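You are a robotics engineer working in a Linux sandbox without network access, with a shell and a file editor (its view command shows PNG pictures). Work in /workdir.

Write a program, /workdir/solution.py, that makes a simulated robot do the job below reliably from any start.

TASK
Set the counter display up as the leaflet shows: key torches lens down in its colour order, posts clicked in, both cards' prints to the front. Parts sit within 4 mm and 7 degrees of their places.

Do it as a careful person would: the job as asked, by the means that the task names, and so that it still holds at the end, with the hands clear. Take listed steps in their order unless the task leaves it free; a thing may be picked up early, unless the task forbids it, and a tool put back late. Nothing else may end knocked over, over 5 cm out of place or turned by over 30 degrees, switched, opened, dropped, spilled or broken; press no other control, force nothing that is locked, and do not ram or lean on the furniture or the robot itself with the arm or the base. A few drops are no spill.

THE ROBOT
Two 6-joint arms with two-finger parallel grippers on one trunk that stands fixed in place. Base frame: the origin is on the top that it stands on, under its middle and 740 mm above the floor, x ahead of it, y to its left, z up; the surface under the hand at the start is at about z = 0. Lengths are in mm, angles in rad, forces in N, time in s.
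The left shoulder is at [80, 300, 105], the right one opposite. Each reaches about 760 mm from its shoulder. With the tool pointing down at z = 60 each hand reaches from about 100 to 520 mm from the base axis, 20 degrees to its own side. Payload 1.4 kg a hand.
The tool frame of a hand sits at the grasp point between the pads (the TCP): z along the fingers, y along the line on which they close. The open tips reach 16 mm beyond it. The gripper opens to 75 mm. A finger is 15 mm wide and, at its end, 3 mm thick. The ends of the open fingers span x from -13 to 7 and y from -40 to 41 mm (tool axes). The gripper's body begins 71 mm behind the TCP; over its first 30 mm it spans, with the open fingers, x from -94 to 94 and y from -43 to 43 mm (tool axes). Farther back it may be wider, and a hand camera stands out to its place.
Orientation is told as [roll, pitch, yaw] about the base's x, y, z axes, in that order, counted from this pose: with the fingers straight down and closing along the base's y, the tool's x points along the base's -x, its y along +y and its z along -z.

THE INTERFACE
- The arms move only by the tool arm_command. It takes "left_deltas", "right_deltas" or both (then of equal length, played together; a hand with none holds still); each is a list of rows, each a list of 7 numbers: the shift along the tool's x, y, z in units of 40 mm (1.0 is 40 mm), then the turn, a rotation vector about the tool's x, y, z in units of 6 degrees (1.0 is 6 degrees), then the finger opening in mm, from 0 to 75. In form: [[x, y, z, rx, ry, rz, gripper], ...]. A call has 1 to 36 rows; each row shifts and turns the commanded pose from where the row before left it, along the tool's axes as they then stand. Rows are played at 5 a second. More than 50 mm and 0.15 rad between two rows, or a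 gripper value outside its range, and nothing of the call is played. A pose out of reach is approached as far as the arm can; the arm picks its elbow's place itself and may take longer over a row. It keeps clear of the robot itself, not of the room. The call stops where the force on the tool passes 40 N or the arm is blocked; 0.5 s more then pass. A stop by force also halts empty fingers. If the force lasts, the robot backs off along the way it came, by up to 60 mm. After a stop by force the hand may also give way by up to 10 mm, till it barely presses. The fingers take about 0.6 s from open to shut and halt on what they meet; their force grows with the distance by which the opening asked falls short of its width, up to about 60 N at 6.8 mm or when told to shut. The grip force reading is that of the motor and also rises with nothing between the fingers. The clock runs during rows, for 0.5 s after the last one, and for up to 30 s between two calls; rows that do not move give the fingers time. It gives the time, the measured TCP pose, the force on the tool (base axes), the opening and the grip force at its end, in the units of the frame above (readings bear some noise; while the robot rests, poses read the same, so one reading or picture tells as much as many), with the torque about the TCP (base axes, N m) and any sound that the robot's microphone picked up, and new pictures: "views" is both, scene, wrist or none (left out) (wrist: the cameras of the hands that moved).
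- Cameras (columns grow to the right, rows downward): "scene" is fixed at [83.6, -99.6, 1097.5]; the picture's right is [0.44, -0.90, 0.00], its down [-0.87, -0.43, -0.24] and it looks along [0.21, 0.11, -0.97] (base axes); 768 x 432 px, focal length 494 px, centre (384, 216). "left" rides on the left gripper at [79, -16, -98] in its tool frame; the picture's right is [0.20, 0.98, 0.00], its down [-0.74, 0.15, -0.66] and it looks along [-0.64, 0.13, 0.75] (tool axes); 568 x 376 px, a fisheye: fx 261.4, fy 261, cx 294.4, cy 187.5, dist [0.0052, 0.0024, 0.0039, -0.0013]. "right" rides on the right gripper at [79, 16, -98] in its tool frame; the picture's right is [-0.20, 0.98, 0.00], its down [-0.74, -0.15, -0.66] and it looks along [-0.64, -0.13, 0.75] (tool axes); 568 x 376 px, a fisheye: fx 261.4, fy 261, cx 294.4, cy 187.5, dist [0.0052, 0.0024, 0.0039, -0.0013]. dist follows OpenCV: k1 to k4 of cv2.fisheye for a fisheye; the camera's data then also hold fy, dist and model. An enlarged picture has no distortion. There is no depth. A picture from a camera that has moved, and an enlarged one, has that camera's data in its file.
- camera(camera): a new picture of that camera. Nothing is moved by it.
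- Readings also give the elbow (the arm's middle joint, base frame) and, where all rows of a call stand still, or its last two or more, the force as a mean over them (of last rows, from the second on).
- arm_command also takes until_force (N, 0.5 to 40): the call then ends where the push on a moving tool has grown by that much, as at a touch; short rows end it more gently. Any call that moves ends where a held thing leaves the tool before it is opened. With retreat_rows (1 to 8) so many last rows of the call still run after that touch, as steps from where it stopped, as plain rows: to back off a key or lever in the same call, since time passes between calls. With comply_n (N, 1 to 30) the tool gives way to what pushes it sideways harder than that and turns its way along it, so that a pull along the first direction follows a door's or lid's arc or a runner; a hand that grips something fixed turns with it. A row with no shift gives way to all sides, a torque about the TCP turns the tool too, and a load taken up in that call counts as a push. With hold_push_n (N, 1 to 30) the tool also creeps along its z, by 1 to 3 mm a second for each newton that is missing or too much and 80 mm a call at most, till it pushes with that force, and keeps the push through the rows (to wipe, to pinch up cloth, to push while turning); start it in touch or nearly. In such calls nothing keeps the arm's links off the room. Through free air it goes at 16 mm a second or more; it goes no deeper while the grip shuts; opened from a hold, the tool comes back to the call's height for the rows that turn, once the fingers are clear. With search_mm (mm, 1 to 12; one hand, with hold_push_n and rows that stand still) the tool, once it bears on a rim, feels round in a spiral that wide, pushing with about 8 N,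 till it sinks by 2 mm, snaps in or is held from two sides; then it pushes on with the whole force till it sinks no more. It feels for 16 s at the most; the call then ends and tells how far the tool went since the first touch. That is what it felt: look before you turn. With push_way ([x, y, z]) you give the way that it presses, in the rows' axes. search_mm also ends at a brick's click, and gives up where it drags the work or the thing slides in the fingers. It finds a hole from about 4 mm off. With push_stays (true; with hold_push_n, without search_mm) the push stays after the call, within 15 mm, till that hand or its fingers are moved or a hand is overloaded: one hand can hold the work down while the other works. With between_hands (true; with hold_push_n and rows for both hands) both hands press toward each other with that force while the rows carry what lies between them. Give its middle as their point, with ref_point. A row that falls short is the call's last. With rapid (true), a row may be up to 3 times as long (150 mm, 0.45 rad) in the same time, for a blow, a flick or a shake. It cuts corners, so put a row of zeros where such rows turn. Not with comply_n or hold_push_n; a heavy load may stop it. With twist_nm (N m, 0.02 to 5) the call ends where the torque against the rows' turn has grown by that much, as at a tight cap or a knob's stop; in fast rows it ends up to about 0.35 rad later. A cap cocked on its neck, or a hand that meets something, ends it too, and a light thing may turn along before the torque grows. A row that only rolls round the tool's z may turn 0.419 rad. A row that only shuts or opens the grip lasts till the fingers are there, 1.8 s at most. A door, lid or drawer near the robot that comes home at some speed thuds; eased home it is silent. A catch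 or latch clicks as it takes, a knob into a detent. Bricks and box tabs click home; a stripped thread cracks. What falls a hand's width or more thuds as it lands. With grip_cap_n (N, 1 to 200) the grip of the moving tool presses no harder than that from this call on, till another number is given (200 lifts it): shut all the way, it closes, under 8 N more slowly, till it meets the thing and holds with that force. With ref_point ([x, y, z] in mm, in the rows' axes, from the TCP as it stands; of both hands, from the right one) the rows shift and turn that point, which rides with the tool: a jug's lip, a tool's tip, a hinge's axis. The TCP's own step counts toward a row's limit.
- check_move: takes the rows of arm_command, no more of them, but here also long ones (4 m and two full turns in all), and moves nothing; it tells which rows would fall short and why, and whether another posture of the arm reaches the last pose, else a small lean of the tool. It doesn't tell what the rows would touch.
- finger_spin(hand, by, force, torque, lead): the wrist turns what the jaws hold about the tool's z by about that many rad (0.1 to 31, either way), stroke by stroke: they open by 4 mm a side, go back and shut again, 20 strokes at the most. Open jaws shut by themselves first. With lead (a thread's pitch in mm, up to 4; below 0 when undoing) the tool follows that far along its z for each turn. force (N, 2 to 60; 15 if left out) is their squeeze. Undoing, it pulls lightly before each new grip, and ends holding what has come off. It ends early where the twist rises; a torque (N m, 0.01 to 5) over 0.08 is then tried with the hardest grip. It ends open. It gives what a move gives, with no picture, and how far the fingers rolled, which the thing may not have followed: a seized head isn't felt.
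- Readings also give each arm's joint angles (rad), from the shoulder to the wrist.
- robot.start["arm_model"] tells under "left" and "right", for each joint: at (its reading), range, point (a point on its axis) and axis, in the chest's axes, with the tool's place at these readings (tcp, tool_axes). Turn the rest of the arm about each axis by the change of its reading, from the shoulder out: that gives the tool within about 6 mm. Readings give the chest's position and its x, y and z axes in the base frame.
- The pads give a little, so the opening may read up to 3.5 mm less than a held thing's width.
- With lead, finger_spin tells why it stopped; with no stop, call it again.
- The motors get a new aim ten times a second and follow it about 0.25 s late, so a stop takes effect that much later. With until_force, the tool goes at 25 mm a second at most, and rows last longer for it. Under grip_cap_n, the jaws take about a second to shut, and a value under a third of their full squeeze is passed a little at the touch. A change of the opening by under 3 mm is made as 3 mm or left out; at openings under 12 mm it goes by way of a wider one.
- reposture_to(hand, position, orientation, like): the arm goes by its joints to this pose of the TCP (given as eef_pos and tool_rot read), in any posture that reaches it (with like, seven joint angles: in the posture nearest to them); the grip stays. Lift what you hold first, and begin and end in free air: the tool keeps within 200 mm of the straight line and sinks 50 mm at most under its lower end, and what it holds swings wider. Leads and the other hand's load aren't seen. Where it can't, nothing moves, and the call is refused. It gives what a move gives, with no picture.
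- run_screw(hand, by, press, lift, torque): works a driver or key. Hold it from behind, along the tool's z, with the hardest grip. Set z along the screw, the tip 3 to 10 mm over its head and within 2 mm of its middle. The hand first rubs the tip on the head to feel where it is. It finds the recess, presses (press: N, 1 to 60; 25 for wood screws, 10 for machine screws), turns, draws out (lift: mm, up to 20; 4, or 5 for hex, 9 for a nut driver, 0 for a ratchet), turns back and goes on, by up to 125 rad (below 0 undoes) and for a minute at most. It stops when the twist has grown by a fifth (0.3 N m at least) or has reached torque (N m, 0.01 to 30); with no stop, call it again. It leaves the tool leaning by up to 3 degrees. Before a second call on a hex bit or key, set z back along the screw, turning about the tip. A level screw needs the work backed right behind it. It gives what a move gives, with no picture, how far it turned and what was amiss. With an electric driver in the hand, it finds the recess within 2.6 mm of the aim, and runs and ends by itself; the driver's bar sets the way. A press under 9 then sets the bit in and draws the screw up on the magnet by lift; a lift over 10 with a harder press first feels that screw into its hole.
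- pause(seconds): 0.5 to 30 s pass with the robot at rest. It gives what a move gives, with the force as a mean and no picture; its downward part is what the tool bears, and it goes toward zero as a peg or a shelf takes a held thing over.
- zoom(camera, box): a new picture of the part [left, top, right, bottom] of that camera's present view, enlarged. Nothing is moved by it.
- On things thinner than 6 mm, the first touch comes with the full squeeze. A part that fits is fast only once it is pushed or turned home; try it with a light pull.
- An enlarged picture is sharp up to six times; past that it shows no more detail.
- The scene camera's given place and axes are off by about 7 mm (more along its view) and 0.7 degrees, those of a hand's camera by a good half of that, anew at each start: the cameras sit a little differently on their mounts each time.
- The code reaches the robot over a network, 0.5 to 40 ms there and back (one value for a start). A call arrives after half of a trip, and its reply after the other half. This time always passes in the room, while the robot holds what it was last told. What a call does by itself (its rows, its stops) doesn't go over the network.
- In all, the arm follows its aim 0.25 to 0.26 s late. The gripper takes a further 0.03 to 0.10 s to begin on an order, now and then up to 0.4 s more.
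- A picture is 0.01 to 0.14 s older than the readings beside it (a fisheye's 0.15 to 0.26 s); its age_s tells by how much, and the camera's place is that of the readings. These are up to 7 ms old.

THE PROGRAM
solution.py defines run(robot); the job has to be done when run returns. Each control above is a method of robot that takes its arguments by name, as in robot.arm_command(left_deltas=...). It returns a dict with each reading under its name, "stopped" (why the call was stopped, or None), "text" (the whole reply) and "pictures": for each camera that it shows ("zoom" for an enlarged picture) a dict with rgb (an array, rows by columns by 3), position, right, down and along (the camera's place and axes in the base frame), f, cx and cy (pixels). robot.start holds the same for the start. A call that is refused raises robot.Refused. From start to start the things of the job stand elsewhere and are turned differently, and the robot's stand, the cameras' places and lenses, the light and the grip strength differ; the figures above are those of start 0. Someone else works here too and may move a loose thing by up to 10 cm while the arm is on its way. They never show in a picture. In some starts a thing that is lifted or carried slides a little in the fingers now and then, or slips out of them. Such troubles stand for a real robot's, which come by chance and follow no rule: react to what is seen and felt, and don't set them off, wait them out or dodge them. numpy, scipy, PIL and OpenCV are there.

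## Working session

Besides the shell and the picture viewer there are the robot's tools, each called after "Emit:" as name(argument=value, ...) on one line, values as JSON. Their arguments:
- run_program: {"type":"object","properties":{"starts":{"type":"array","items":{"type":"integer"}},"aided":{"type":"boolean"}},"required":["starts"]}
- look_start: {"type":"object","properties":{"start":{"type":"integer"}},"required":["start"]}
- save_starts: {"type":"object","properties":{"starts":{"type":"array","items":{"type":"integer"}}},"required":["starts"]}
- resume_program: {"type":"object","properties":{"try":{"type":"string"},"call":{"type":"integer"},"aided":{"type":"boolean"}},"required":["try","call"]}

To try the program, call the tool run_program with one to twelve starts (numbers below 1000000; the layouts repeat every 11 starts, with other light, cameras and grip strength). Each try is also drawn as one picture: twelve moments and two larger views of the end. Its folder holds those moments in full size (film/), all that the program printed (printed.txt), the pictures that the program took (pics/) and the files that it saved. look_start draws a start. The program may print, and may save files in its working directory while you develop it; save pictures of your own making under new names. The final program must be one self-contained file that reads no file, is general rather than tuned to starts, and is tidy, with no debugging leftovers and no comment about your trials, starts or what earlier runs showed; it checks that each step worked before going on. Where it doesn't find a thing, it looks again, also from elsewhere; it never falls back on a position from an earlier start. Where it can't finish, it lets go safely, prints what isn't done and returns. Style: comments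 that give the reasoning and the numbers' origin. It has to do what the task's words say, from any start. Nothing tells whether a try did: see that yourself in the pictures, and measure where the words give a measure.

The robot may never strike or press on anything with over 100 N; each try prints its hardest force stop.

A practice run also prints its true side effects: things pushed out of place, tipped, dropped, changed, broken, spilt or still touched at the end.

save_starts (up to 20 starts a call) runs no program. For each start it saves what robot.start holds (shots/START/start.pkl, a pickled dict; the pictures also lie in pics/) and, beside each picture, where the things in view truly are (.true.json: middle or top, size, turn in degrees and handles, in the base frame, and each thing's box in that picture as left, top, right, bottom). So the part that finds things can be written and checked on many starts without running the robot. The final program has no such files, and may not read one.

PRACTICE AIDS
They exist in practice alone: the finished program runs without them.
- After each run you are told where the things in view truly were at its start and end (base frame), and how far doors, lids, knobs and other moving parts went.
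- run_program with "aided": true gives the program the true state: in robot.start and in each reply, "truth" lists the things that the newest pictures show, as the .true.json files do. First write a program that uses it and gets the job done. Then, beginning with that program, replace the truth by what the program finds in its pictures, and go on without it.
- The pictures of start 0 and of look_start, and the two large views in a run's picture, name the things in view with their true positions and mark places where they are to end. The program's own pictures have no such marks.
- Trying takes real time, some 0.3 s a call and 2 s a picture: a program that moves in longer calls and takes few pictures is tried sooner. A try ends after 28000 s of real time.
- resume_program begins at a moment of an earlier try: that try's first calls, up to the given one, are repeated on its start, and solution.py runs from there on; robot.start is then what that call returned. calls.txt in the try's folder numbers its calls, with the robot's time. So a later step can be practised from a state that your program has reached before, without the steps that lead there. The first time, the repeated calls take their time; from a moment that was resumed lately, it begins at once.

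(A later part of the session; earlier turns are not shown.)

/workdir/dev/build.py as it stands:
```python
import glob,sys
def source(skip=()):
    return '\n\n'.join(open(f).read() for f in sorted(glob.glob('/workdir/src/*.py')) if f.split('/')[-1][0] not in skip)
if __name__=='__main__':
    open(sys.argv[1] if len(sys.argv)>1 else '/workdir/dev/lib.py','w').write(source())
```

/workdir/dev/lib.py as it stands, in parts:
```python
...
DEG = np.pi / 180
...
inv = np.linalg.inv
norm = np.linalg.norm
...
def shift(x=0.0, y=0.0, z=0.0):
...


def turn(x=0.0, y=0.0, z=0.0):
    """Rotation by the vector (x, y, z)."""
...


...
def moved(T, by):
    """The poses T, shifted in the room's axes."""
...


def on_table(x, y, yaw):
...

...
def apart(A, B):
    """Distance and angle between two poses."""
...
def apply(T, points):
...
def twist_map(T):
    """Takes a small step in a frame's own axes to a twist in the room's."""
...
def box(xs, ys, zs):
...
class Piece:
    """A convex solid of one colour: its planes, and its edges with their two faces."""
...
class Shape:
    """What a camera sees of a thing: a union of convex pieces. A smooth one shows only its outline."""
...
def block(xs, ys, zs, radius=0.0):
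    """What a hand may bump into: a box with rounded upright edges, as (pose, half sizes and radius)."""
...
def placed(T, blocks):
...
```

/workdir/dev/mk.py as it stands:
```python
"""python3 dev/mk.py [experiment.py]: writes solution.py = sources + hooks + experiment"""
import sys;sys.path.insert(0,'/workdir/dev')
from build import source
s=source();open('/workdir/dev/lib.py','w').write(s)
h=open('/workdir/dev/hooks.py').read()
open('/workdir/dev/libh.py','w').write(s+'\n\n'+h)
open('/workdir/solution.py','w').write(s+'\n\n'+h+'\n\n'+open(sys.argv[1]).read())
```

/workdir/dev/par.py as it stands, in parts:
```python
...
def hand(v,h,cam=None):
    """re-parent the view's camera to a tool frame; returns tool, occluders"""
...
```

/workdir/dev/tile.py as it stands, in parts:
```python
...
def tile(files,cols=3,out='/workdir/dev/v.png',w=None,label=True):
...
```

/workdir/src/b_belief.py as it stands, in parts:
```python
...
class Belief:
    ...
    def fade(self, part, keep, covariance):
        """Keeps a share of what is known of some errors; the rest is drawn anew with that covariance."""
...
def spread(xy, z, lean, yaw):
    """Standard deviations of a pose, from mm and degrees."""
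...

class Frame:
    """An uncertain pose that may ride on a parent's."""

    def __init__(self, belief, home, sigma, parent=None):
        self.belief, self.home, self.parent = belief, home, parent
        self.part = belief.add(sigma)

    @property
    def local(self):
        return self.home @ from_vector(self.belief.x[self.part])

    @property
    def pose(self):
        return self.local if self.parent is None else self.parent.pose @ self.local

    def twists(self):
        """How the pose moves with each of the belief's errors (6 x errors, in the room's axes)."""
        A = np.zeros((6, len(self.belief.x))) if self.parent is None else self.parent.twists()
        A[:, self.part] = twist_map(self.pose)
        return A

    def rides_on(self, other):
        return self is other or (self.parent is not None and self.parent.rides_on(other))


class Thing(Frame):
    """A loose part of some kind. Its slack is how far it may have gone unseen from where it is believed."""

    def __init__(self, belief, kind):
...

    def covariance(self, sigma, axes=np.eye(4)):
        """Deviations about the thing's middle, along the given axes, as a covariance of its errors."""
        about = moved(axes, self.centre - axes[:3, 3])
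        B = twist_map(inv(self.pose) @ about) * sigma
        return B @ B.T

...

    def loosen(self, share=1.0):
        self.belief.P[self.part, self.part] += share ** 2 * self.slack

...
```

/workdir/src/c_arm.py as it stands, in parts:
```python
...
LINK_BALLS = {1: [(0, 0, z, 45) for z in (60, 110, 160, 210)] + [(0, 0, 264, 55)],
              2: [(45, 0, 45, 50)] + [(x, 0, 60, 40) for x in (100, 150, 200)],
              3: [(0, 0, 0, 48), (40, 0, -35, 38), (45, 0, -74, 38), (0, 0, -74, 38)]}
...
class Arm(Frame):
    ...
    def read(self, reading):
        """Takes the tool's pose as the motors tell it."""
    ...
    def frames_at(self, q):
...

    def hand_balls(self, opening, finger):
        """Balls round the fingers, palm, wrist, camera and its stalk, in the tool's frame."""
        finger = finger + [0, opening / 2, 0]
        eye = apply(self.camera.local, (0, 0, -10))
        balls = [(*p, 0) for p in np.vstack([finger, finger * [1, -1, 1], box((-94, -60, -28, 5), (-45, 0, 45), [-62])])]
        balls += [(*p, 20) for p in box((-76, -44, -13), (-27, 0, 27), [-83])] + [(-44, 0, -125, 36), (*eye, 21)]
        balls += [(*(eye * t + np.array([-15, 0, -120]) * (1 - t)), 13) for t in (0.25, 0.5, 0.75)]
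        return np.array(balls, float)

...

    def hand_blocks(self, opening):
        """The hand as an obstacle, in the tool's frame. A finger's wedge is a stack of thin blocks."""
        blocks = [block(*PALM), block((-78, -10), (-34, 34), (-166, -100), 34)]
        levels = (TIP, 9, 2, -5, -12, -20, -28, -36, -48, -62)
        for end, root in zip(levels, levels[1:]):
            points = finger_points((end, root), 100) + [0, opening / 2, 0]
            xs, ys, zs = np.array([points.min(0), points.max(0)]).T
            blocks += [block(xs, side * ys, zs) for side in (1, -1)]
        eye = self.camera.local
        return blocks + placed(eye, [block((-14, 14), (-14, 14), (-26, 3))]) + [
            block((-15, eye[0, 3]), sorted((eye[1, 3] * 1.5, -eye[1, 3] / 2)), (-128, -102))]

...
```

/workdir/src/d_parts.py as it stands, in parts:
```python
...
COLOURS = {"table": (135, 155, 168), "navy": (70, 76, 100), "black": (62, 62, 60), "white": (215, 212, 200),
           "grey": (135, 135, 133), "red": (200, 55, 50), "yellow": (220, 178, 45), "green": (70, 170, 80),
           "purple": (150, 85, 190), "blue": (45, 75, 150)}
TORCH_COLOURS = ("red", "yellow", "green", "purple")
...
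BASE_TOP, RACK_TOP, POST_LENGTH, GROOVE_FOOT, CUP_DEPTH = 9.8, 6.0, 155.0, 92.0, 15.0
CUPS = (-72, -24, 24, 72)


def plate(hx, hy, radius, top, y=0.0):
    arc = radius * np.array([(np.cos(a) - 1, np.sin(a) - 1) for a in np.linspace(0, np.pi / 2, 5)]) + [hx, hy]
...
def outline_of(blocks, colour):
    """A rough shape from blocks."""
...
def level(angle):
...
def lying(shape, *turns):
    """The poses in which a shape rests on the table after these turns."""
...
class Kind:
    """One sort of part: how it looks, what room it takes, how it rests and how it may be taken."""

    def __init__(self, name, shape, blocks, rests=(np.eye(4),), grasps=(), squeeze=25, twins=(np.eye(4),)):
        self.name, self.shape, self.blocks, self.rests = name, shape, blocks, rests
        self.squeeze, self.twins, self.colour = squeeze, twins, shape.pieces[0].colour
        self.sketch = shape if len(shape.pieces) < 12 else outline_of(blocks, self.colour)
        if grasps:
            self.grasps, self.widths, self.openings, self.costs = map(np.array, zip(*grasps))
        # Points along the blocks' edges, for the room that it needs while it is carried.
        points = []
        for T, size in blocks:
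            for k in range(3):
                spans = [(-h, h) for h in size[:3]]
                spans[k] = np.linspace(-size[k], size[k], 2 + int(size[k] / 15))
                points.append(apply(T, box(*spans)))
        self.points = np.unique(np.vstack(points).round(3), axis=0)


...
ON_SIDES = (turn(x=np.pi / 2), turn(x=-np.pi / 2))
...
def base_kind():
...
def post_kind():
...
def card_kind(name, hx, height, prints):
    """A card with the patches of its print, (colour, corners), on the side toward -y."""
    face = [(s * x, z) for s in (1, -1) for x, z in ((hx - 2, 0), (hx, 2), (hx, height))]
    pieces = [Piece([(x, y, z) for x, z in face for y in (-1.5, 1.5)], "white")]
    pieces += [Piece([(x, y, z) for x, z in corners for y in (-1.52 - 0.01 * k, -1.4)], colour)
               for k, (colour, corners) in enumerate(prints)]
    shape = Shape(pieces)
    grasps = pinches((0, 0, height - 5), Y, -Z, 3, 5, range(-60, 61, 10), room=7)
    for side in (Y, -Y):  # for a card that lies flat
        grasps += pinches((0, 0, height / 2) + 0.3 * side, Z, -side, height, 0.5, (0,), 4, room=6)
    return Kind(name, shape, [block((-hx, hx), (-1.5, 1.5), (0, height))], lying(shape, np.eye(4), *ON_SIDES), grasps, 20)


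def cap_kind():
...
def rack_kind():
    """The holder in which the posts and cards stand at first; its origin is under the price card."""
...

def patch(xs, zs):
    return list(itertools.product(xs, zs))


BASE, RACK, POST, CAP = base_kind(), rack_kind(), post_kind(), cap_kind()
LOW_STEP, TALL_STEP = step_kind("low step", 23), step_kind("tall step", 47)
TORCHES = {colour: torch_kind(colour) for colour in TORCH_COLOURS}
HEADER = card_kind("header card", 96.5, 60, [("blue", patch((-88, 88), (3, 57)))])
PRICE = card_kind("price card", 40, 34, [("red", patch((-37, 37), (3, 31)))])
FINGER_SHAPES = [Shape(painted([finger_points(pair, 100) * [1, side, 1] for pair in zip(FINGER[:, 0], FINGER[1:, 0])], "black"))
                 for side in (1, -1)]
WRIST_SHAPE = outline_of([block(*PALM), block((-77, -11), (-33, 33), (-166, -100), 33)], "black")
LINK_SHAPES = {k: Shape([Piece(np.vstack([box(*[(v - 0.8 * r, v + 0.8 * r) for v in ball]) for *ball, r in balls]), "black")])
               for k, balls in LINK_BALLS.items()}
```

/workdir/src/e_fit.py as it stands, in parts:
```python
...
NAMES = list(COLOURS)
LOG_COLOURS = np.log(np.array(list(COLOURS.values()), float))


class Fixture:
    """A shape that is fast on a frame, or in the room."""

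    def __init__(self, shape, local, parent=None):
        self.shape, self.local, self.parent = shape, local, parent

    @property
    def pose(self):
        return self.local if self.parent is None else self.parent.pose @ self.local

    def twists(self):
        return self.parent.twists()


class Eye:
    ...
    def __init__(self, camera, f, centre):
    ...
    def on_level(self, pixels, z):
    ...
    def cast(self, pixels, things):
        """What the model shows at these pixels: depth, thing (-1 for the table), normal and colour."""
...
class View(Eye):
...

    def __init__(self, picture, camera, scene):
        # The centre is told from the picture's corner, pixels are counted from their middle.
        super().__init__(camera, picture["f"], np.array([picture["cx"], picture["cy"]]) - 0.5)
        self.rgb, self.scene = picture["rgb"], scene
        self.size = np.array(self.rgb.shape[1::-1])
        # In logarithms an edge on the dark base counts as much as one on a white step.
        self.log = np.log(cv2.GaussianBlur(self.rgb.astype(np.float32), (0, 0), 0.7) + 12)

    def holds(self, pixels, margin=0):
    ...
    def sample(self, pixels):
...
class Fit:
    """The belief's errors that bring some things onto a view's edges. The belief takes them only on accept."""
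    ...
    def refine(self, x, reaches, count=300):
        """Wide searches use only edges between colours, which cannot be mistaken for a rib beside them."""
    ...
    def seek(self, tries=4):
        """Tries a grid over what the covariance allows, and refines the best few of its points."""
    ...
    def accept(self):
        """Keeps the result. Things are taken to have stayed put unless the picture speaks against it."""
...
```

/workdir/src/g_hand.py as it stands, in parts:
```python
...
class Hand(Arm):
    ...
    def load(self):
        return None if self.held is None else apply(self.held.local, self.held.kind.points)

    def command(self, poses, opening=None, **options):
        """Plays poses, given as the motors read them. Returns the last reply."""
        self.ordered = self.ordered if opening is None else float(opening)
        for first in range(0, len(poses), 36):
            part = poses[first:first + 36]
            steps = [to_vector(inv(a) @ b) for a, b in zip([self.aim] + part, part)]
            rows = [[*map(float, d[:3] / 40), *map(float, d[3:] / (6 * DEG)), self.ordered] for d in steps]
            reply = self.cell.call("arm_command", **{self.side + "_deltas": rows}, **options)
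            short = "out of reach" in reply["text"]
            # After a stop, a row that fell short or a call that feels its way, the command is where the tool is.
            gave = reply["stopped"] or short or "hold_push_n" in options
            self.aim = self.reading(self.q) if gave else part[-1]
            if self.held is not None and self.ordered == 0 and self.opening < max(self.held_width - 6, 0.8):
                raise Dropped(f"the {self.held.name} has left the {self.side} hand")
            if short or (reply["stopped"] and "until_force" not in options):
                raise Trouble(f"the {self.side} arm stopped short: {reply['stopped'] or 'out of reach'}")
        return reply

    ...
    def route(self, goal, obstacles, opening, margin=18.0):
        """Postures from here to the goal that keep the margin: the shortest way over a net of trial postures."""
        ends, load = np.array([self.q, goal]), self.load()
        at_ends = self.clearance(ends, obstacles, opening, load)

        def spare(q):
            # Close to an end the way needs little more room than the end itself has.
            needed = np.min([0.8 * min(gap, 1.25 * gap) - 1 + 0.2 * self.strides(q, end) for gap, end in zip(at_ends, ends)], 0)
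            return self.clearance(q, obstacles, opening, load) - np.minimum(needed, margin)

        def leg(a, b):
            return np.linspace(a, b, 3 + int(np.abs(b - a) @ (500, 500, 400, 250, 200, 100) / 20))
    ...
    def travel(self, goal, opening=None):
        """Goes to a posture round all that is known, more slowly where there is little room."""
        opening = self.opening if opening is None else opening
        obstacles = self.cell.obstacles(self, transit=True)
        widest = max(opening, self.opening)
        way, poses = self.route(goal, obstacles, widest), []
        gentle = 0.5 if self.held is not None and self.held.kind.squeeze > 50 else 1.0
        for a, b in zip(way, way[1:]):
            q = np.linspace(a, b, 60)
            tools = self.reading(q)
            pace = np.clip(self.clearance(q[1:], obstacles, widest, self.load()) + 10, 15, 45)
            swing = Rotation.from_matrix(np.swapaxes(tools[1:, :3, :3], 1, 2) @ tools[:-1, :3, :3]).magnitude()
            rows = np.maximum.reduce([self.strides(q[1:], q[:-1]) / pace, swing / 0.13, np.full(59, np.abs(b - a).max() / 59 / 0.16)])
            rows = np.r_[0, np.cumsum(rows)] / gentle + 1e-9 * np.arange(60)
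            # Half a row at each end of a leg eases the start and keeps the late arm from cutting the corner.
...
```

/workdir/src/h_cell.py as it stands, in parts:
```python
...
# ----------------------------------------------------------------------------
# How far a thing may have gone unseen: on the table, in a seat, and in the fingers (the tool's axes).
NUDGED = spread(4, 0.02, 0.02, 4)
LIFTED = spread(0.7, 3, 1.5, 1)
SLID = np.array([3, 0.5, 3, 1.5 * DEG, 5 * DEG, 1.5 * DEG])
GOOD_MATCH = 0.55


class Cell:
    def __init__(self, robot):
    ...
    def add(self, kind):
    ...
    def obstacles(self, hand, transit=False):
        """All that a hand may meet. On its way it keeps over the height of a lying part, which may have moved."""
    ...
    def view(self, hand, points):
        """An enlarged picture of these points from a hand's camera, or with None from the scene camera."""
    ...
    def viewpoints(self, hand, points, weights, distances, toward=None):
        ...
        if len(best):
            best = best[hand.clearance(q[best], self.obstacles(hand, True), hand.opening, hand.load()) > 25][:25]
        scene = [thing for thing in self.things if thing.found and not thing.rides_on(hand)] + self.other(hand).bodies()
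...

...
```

View /workdir/dev/v.jpg

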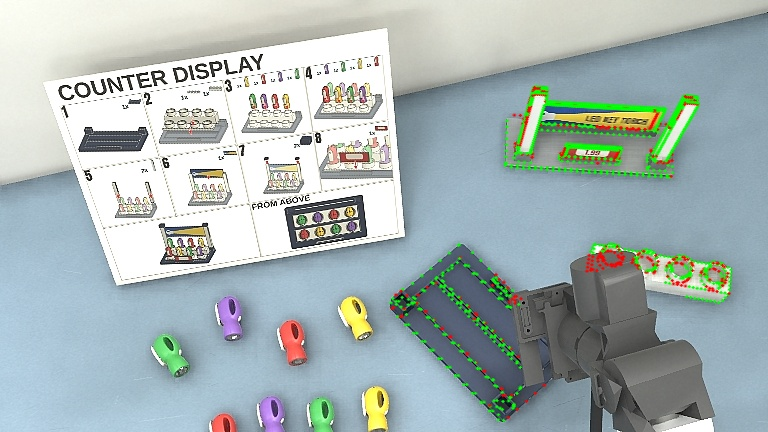

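```bash
cd /workdir; python3 - <<'E'
import re
def sub(f,a,b,n=1):
    s=open(f).read();assert a in s,(f,a);open(f,'w').write(s.replace(a,b,n))
# belief
sub('src/b_belief.py','''    def rides_on(self, other):
        return self is other or (self.parent is not None and self.parent.rides_on(other))
''','''    def rides_on(self, other):
        return self is other or (self.parent is not None and self.parent.rides_on(other))

    @property
    def known(self):
        return self.found and (self.parent is None or self.parent.known)
''')
sub('src/b_belief.py','''        self.part = belief.add(sigma)
''','''        self.part, self.found = belief.add(sigma), True
''')
s=open('src/b_belief.py').read();i=s.index('    def covariance(self');j=s.index('    def loosen')
s=s[:i]+'''    def covariance(self, sigma, about=None):
        """Deviations along and about a frame (else the room's axes at the thing's middle), as a covariance."""
        B = twist_map(inv(self.pose) @ (shift(*self.centre) if about is None else about)) * sigma
        return B @ B.T

    def put(self, pose, sigma, slack, parent=None, about=None):
        """Forgets where the thing was; from now on it is at this pose, on the table or on a parent."""
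        self.parent, self.home, self.found = parent, pose if parent is None else inv(parent.pose) @ pose, True
        self.belief.fade(self.part, 0.0, np.zeros((6, 6)))
        self.belief.P[self.part, self.part] = self.covariance(sigma, about)
        self.slack = self.covariance(slack, about)

'''+s[j:]
open('src/b_belief.py','w').write(s)
# arm
s=open('src/c_arm.py').read();i=s.index('    def hand_balls');j=s.index('    def hand_blocks')
s=s[:i]+'''    def hand_balls(self, opening, fine=False, load=()):
        """Centres (in the tool's frame, for each opening) and radii of balls round the hand and its load."""
        finger, eye = self.FINE if fine else self.COARSE, apply(self.camera.local, (0, 0, -10))
        balls = [(*p, 0) for p in np.vstack([finger, finger * [1, -1, 1]])]
        balls += [(*p, 3) for p in box((-94, -60, -28, 5), (-45, 0, 45), [-62])]
        balls += [(*p, 23) for p in box((-76, -44, -13), (-27, 0, 27), [-83])] + [(-44, 0, -125, 39), (*eye, 24)]
        balls += [(*(eye * t + np.array([-15, 0, -120]) * (1 - t)), 16) for t in (0.25, 0.5, 0.75)]
        balls = np.array(balls + [(*p, 0) for p in load], float)
        sides = np.r_[np.repeat([0.5, -0.5], len(finger)), np.zeros(len(balls) - 2 * len(finger))]
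        return balls[:, :3] + np.multiply.outer(opening, sides)[..., None] * Y, balls[:, 3]

    def hand_clearance(self, tools, obstacles, opening, fine=False):
        centres, radii = self.hand_balls(opening, fine)
        return obstacles.clearance(apply(tools, centres), radii)

    def clearance(self, q, obstacles, opening, fine=False, load=()):
        """The least gap to the obstacles for each posture; load holds points of a held thing."""
        frames = self.frames_at(q)
        centres, radii = self.hand_balls(opening, fine, load)
        centres = apply(frames[6], centres)
        links = np.concatenate([apply(frames[k], np.array(balls)[:, :3]) for k, balls in LINK_BALLS.items()], 1)
        gaps = [obstacles.clearance(centres, radii),
                obstacles.clearance(links, np.array([ball[3] for balls in LINK_BALLS.values() for ball in balls]))]
        # By check_move, the robot keeps its hand this far from the axes of its first link and its upper arm.
        for T, length, radius in ((frames[0], 100, 80), (frames[1], 264, 52)):
            p = apply(inv(T), centres)
            p[..., 2] -= p[..., 2].clip(0, length)
            gaps.append((norm(p, axis=2) - radii - radius).min(1))
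        return np.min(gaps, 0)

'''+s[j:]
open('src/c_arm.py','w').write(s)
sub('src/g_hand.py','return None if self.held is None else apply(','return () if self.held is None else apply(')
sub('src/g_hand.py','self.clearance(ends, obstacles, opening, load)','self.clearance(ends, obstacles, opening, load=load)')
sub('src/g_hand.py','self.clearance(q, obstacles, opening, load)','self.clearance(q, obstacles, opening, load=load)')
sub('src/g_hand.py','widest, self.load())','widest, load=self.load())')
sub('src/g_hand.py','self.ordered if opening is None else float(opening)','self.ordered if opening is None else float(np.clip(opening, 0, 75))')
sub('src/e_fit.py','np.log(np.array(list(COLOURS.values()), float))','np.log(np.array(list(COLOURS.values())) + 12.0)')
# parts
sub('src/d_parts.py','''    def __init__(self, name, shape, blocks, rests=(np.eye(4),), grasps=(), squeeze=25, twins=(np.eye(4),)):
        self.name, self.shape, self.blocks, self.rests = name, shape, blocks, rests
        self.squeeze, self.twins, self.colour = squeeze, twins, shape.pieces[0].colour
        self.sketch = shape if len(shape.pieces) < 12 else outline_of(blocks, self.colour)
        if grasps:
            self.grasps, self.widths, self.openings, self.costs = map(np.array, zip(*grasps))
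''','''    def __init__(self, name, shape, blocks, rests=(np.eye(4),), grasps=(), squeeze=25, twins=(np.eye(4),), signs=None):
        self.name, self.shape, self.blocks, self.rests = name, shape, blocks, rests
        self.grasps, self.squeeze, self.twins = list(grasps), squeeze, twins
        # It is sought by the colours in signs, and by a rough shape.
        colour = shape.pieces[0].colour
        self.signs = signs or (("white", "grey") if colour in ("white", "grey") else (colour,))
        self.sketch = shape if len(shape.pieces) < 12 else outline_of(blocks, colour)
''')
sub('src/d_parts.py','''    return Kind(name, shape, [block((-hx, hx), (-1.5, 1.5), (0, height))], lying(shape, np.eye(4), *ON_SIDES), grasps, 20)''','''    return Kind(name, shape, [block((-hx, hx), (-1.5, 1.5), (0, height))], lying(shape, *ON_SIDES), grasps, 20,
                signs=["white", "grey"] + [colour for colour, _ in prints])''')
sub('src/d_parts.py','''def patch(xs, zs):
    return list(itertools.product(xs, zs))

''','''def patch(xs, zs):
    return list(itertools.product(xs, zs))


def leaflet_kind():
    """A leaning board. Its panel "FROM ABOVE" is a dark frame round two pale strips, with a disc for each torch."""
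    def sheet(xs, zs, layer, colour):
        return Piece(apply(LEAFLET_LEAN, box(xs, (-0.05 * layer, 1), zs)), colour)

    panel = [sheet((45.4, 155.7), (10.3, 78.8), 1, "navy")] + [sheet((55, 146), zs, 2, "white") for zs in ((22.5, 40), (46.5, 64))]
    kind = Kind("leaflet", Shape([sheet((-211.5, 211.5), (0, 300), 0, "white")] + panel),
                placed(LEAFLET_LEAN, [block((-214, 214), (-2, 150), (0, 303))]), signs=("navy", "black"))
    kind.sketch = Shape([sheet((25, 176), (2, 87), 0, "white")] + panel)
    return kind

''')
sub('src/d_parts.py','''CUPS = (-72, -24, 24, 72)
''','''CUPS = (-72, -24, 24, 72)
LEAFLET_LEAN = turn(x=-31.2 * DEG)
LEAFLET_DISCS = apply(LEAFLET_LEAN, [(x, 0, z) for z in (55.1, 31.3) for x in (66, 89.2, 112.4, 135.2)])
''')
sub('src/d_parts.py','BASE, RACK, POST, CAP = base_kind(), rack_kind(), post_kind(), cap_kind()','BASE, RACK, POST, CAP, LEAFLET = base_kind(), rack_kind(), post_kind(), cap_kind(), leaflet_kind()')
sub('src/d_parts.py','[("blue", patch((-88, 88), (3, 57)))]','[("blue", patch((-96, 96), (0.5, 59.5))), ("yellow", [(-66, 26), (-66, 36), (96, 57), (96, 4)])]')
E
cat > src/f_find.py <<'E'
# ----------------------------------------------------------------------------
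# Finding things by their colours
# ----------------------------------------------------------------------------
def likeness():
    """How well a colour that is seen (column) bears out the one expected (row); the last is "hidden"."""
    table = np.pad(2 * np.eye(len(NAMES), dtype=np.float32) - 1, (0, 1))
    for a, b, worth in (("white", "grey", 0.9), ("navy", "black", 0.2), ("navy", "blue", 0.3), ("grey", "black", -0.3)):
        table[NAMES.index(a), NAMES.index(b)] = table[NAMES.index(b), NAMES.index(a)] = worth
    return table


LIKENESS, HIDDEN = likeness(), len(NAMES)
TABLE_TOP = np.array([(-50, -1000), (690, 1000)])


def pixel_grid(low, high, step):
    return np.stack(np.meshgrid(*[np.arange(a, b + 0.01, step) for a, b in zip(low, high)]), -1)


def tint_of(view):
    """The camera's colour cast, from the bare table: the bluer half of what is not dark where it should lie."""
    pixels = pixel_grid((2, 2), view.size - 3, 6).reshape(-1, 2)
    x, y, _ = view.on_level(pixels, 0).T
    bare = (view.cast(pixels, view.scene)[1] < 0) & (x > 0) & (x < 520) & (y > -450) & (y < 800)
    if bare.sum() < 400:
        return None
    seen = view.sample(pixels[None, bare])[0]
    seen = seen[seen.mean(1) > np.percentile(seen.mean(1), 85) - 0.6]
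    seen = seen[np.argsort(seen @ (-2, 1, 1))][len(seen) // 2:]
    return np.median(seen, 0) - LOG_COLOURS[0]


def colours_at(view, pixels):
    """The nearest of the known colours; light and shade change the brightness, so that counts little."""
    off = (view.sample(pixels) - view.tint)[..., None, :] - LOG_COLOURS
    brightness = off.mean(-1, keepdims=True)
    return (((off - brightness) ** 2).sum(-1) + 0.1 * brightness[..., 0] ** 2).argmin(-1)


def new_colours(view, pixels, without):
    """The colours on a grid of pixels, but for those that show the robot or other known things."""
    others = [body for body in view.scene if body not in without]
    owner = view.cast(pixels.reshape(-1, 2), others)[1].reshape(pixels.shape[:2])
    hidden = ndimage.binary_dilation(owner >= 0) | ~view.holds(pixels)
    return np.where(hidden, HIDDEN, colours_at(view, pixels))


def blobs(view, kind, colours, pixels):
    """Spots on the table where a patch of the kind's colours has about its size."""
    mask = ndimage.binary_opening(np.isin(colours, [NAMES.index(name) for name in kind.signs]), np.ones((2, 2)))
    labels, count = ndimage.label(ndimage.binary_closing(mask, iterations=2))
    sizes = np.sort(np.ptp(kind.sketch.box, axis=0))
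    height = apply(kind.rests[0], kind.sketch.centre)[2]
    spots = []
    for k in range(1, count + 1):
        members = pixels[labels == k]
        spot = view.on_level(members.mean(0), height)
        depth = apply(inv(view.camera.pose), spot)[2]
        area = len(members) * ((pixels[0, 1, 0] - pixels[0, 0, 0]) * depth / view.f) ** 2
        if 0.12 < area / (sizes[1] * sizes[2]) < 3.5 and (spot[:2] > TABLE_TOP[0]).all() and (spot[:2] < TABLE_TOP[1]).all():
            spots.append((area, spot))
    return [spot for _, spot in sorted(spots, key=lambda s: -s[0])]


def resting_poses(view, group, spot):
    """Lays the group's rough shape over the colours round a spot, in every rest and turn: (score, pose), best first."""
    kind, to_first = group[0].kind, inv(group[0].pose)
    parts = [(thing.kind.sketch, to_first @ thing.pose) for thing in group]
    radius = norm(np.vstack([apply(T, shape.box) for shape, T in parts]) - kind.sketch.centre, axis=1).max()
    middle = view.pixels(spot)
    step = radius * view.f / apply(inv(view.camera.pose), spot)[2] / 20
    seen = new_colours(view, pixel_grid(middle - 36 * step, middle + 36 * step, step), group)
    window = pixel_grid(middle - 24 * step, middle + 24 * step, step)
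    own = np.isin(seen, [NAMES.index(name) for name in kind.signs]).astype(np.float32)
    found = []
    for k, rest in enumerate(kind.rests):
        centre = apply(rest, kind.sketch.centre)
        at = view.on_level(middle, centre[2])
        for yaw in np.arange(0, 360 if k or len(kind.twins) == 1 else 180, 12) * DEG:
            pose = on_table(*at[:2], yaw) @ shift(*-centre[:2]) @ rest
            shown = view.cast(window.reshape(-1, 2), [Fixture(shape, pose @ T) for shape, T in parts])[3].reshape(window.shape[:2])
            layers = [(LIKENESS[c][seen], shown == c) for c in np.unique(shown) if c]
            layers.append((-0.7 * own, ndimage.binary_dilation(shown > 0, iterations=3) & (shown == 0)))
            score = sum(cv2.matchTemplate(worth, where.astype(np.float32), cv2.TM_CCORR) for worth, where in layers)
            _, best, _, place = cv2.minMaxLoc(score / ((shown > 0).sum() + 5))
            by = view.on_level(middle + (np.array(place) - 12) * step, centre[2]) - at
            # A thing most likely rests as it is meant to.
            found.append((best - 0.05 * (k > 0), moved(pose, by)))
    return sorted(found, key=lambda f: -f[0])


def colour_match(view, group):
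    """How well the colours agree where the group should show, from -1 to 1."""
    uv = view.pixels(np.vstack([apply(thing.pose, thing.kind.sketch.box) for thing in group]))
    pixels = pixel_grid(uv.min(0), uv.max(0), np.ptp(uv, axis=0).max() / 50)
    scene = group + [body for body in view.scene if body not in group]
    _, owner, _, shown = (a.reshape(*pixels.shape[:2], -1)[..., 0] for a in view.cast(pixels.reshape(-1, 2), scene))
    mine = (owner >= 0) & (owner < len(group)) & view.holds(pixels)
    return LIKENESS[shown, colours_at(view, pixels)][mine].sum() / (mine.sum() + 10)


def recognise(view, group, spot):
    """Settles in a close view whether the group lies near the spot. If so, the belief takes it."""
    thing, belief, trials = group[0], group[0].belief, []
    poses = resting_poses(view, group, spot)
    for score, pose in poses:
        alike = [apart(pose @ twin, other)[1] < 28 * DEG for *_, other in trials for twin in thing.kind.twins]
        if score < max(0.25, poses[0][0] - 0.2) or any(alike) or len(trials) == 4:
            continue
        # The edges are sought close to where the colours are, but that tells nothing yet of the camera's place.
        thing.put(pose, spread(100, 0.02, 0.02, 30), NUDGED)
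        near = np.zeros_like(belief.P)
        near[thing.part, thing.part] = thing.covariance(spread(3, 5, 1.5, 5))
        fit = Fit(view, group, belief.P.copy())
        worth = fit.refine(Fit(view, group, near).seek(2).x, (1.5, 0.8))
        belief.x = fit.x.copy()
        colours = colour_match(view, group)
        belief.x = fit.start.copy()
        trials.append((worth + 0.3 * colours + 0.3 * score, worth > GOOD_MATCH and colours > 0.3, fit.x, pose))
    _, thing.found, x, pose = max(trials, key=lambda trial: trial[0], default=(0, False, None, None))
    if thing.found:
        thing.put(pose, spread(100, 0.02, 0.02, 30), NUDGED)
        fit = Fit(view, group, belief.P)
        fit.refine(x, (0.8,))
        fit.accept()
    return thing.found


def colour_order(view, leaflet):
    """The torches' colours in the leaflet's panel, back row first and from the left; None if it can't be read."""
    ring = np.array([level(a) for a in range(0, 360, 20)])[:, (0, 2, 1)] @ LEAFLET_LEAN[:3, :3].T
    points = LEAFLET_DISCS[:, None] + np.vstack([2.5 * ring, 4.5 * ring])
    seen = colours_at(view, view.pixels(apply(leaflet.pose, points)))
    shares = np.array([(seen == NAMES.index(name)).mean(1) for name in TORCH_COLOURS])
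    order = [TORCH_COLOURS[k] for k in shares.argmax(0)]
    return order if shares.max(0).min() > 0.25 and sorted(order) == sorted(2 * TORCH_COLOURS) else None
E
python3 - <<'E'
def sub(f,a,b,n=1):
    s=open(f).read();assert a in s,(f,a);open(f,'w').write(s.replace(a,b,n))
blk='''# How far a thing may have gone unseen: on the table, in a seat, and in the fingers (the tool's axes).
NUDGED = spread(4, 0.02, 0.02, 4)
LIFTED = spread(0.7, 3, 1.5, 1)
SLID = np.array([3, 0.5, 3, 1.5 * DEG, 5 * DEG, 1.5 * DEG])
'''
sub('/workdir/src/h_cell.py',blk+'GOOD_MATCH = 0.55\n\n\n','')
sub('/workdir/src/b_belief.py','class Frame:',blk+'\n\nclass Frame:')
sub('/workdir/src/e_fit.py','\n\nclass Fixture:','# The share of a thing\'s edges that has to be met in a picture; where it truly is, most of them are.\nGOOD_MATCH = 0.55\n\n\nclass Fixture:')
sub('/workdir/src/e_fit.py','def __init__(self, picture, camera, scene):','def __init__(self, picture, camera, scene, tint=0.0):')
sub('/workdir/src/e_fit.py','self.rgb, self.scene = picture["rgb"], scene','self.rgb, self.scene, self.tint = picture["rgb"], scene, tint')
sub('/workdir/src/h_cell.py','hand.opening, hand.load())','hand.opening, load=hand.load())')
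E
cat > tmp/col.py <<'E'
import sys;sys.path.insert(0,'/workdir/dev')
from snap import *
from tile import tile
ims=[]
for f in sys.argv[1:]:
    c,v=load(f);t=tint_of(v);v.tint=0 if t is None else t;print(f,t)
    g=pixel_grid((0,0),v.size-1,2);k=new_colours(v,g,[]);pal=np.array(list(COLOURS.values())+[(255,0,255)],np.uint8)
    a=cv2.resize(v.rgb,k.shape[::-1],interpolation=cv2.INTER_AREA);ims+= [np.ascontiguousarray(i[:284,:384,::-1]) for i in(a,pal[k])]
tile(ims,4)
E
python3 dev/mk.py dev/x_survey.py; python3 tmp/col.py runs/010_start10/snap/{006,011,013,014}.pkl runs/010_start3/snap/{006,012}.pkl runs/010_start9/snap/{006,012}.pkl
```

```text
Traceback (most recent call last):
  File "/workdir/tmp/col.py", line 6, in <module>
    c,v=load(f);t=tint_of(v);v.tint=0 if t is None else t;print(f,t)
        ~~~~^^^
  File "/workdir/dev/snap.py", line 15, in load
    r=Fake(f,L);c=Cell(r);K=kinds();Dev.cell=c;Dev.truth=d['truth']
                  ~~~~^^^
  File "/workdir/dev/libh.py", line 1280, in __init__
    self.hands = {side: Hand(self, side, robot.start) for side in ("left", "right")}
                        ~~~~^^^^^^^^^^^^^^^^^^^^^^^^^
  File "/workdir/dev/libh.py", line 1139, in __init__
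    super().__init__(cell.belief, side, shift(*foot[:2].round()))
    ~~~~~~~~~~~~~~~~^^^^^^^^^^^^^^^^^^^^^^^^^^^^^^^^^^^^^^^^^^^^^
  File "/workdir/dev/libh.py", line 363, in __init__
    self.known = (None, None)
    ^^^^^^^^^^
AttributeError: property 'known' of 'Hand' object has no setter
```

View /workdir/dev/v.png

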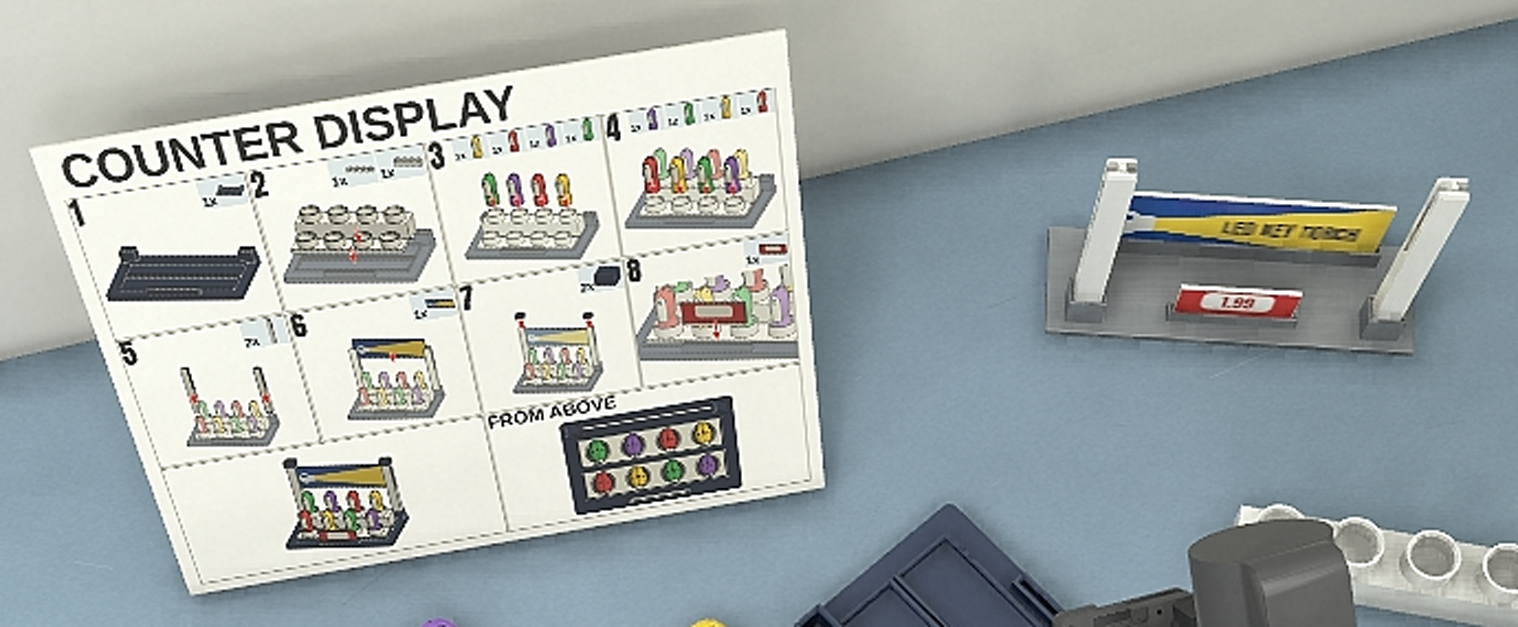

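```bash
cd /workdir; cat > dev/ed.py <<'E'
def sub(f,a,b,n=1):
    f=f if f.startswith('/') else '/workdir/'+f
    s=open(f).read();assert a in s,(f,a);open(f,'w').write(s.replace(a,b,n))
def span(f,a,b,new):
    """replace from the start of a up to the start of b (None: the end)"""
    f=f if f.startswith('/') else '/workdir/'+f
    s=open(f).read();i=s.index(a);j=len(s) if b is None else s.index(b,i);open(f,'w').write(s[:i]+new+s[j:])
E
sed -i 's/self\.known\b/self.cached/g' src/c_arm.py; python3 dev/mk.py dev/x_survey.py; python3 tmp/col.py runs/010_start10/snap/{006,011,013,014}.pkl runs/010_start3/snap/{006,012}.pkl runs/010_start9/snap/{006,012}.pkl
```

```text
runs/010_start10/snap/006.pkl [0.06 0.07 0.07]
runs/010_start10/snap/011.pkl [-0.02  0.03  0.04]
runs/010_start10/snap/013.pkl [0.2  0.2  0.12]
runs/010_start10/snap/014.pkl [-0.15 -0.1  -0.09]
runs/010_start3/snap/006.pkl [-0.05 -0.08 -0.12]
runs/010_start3/snap/012.pkl [0.15 0.17 0.18]
runs/010_start9/snap/006.pkl [ 0.02  0.02 -0.01]
runs/010_start9/snap/012.pkl [0.1  0.06 0.03]
```

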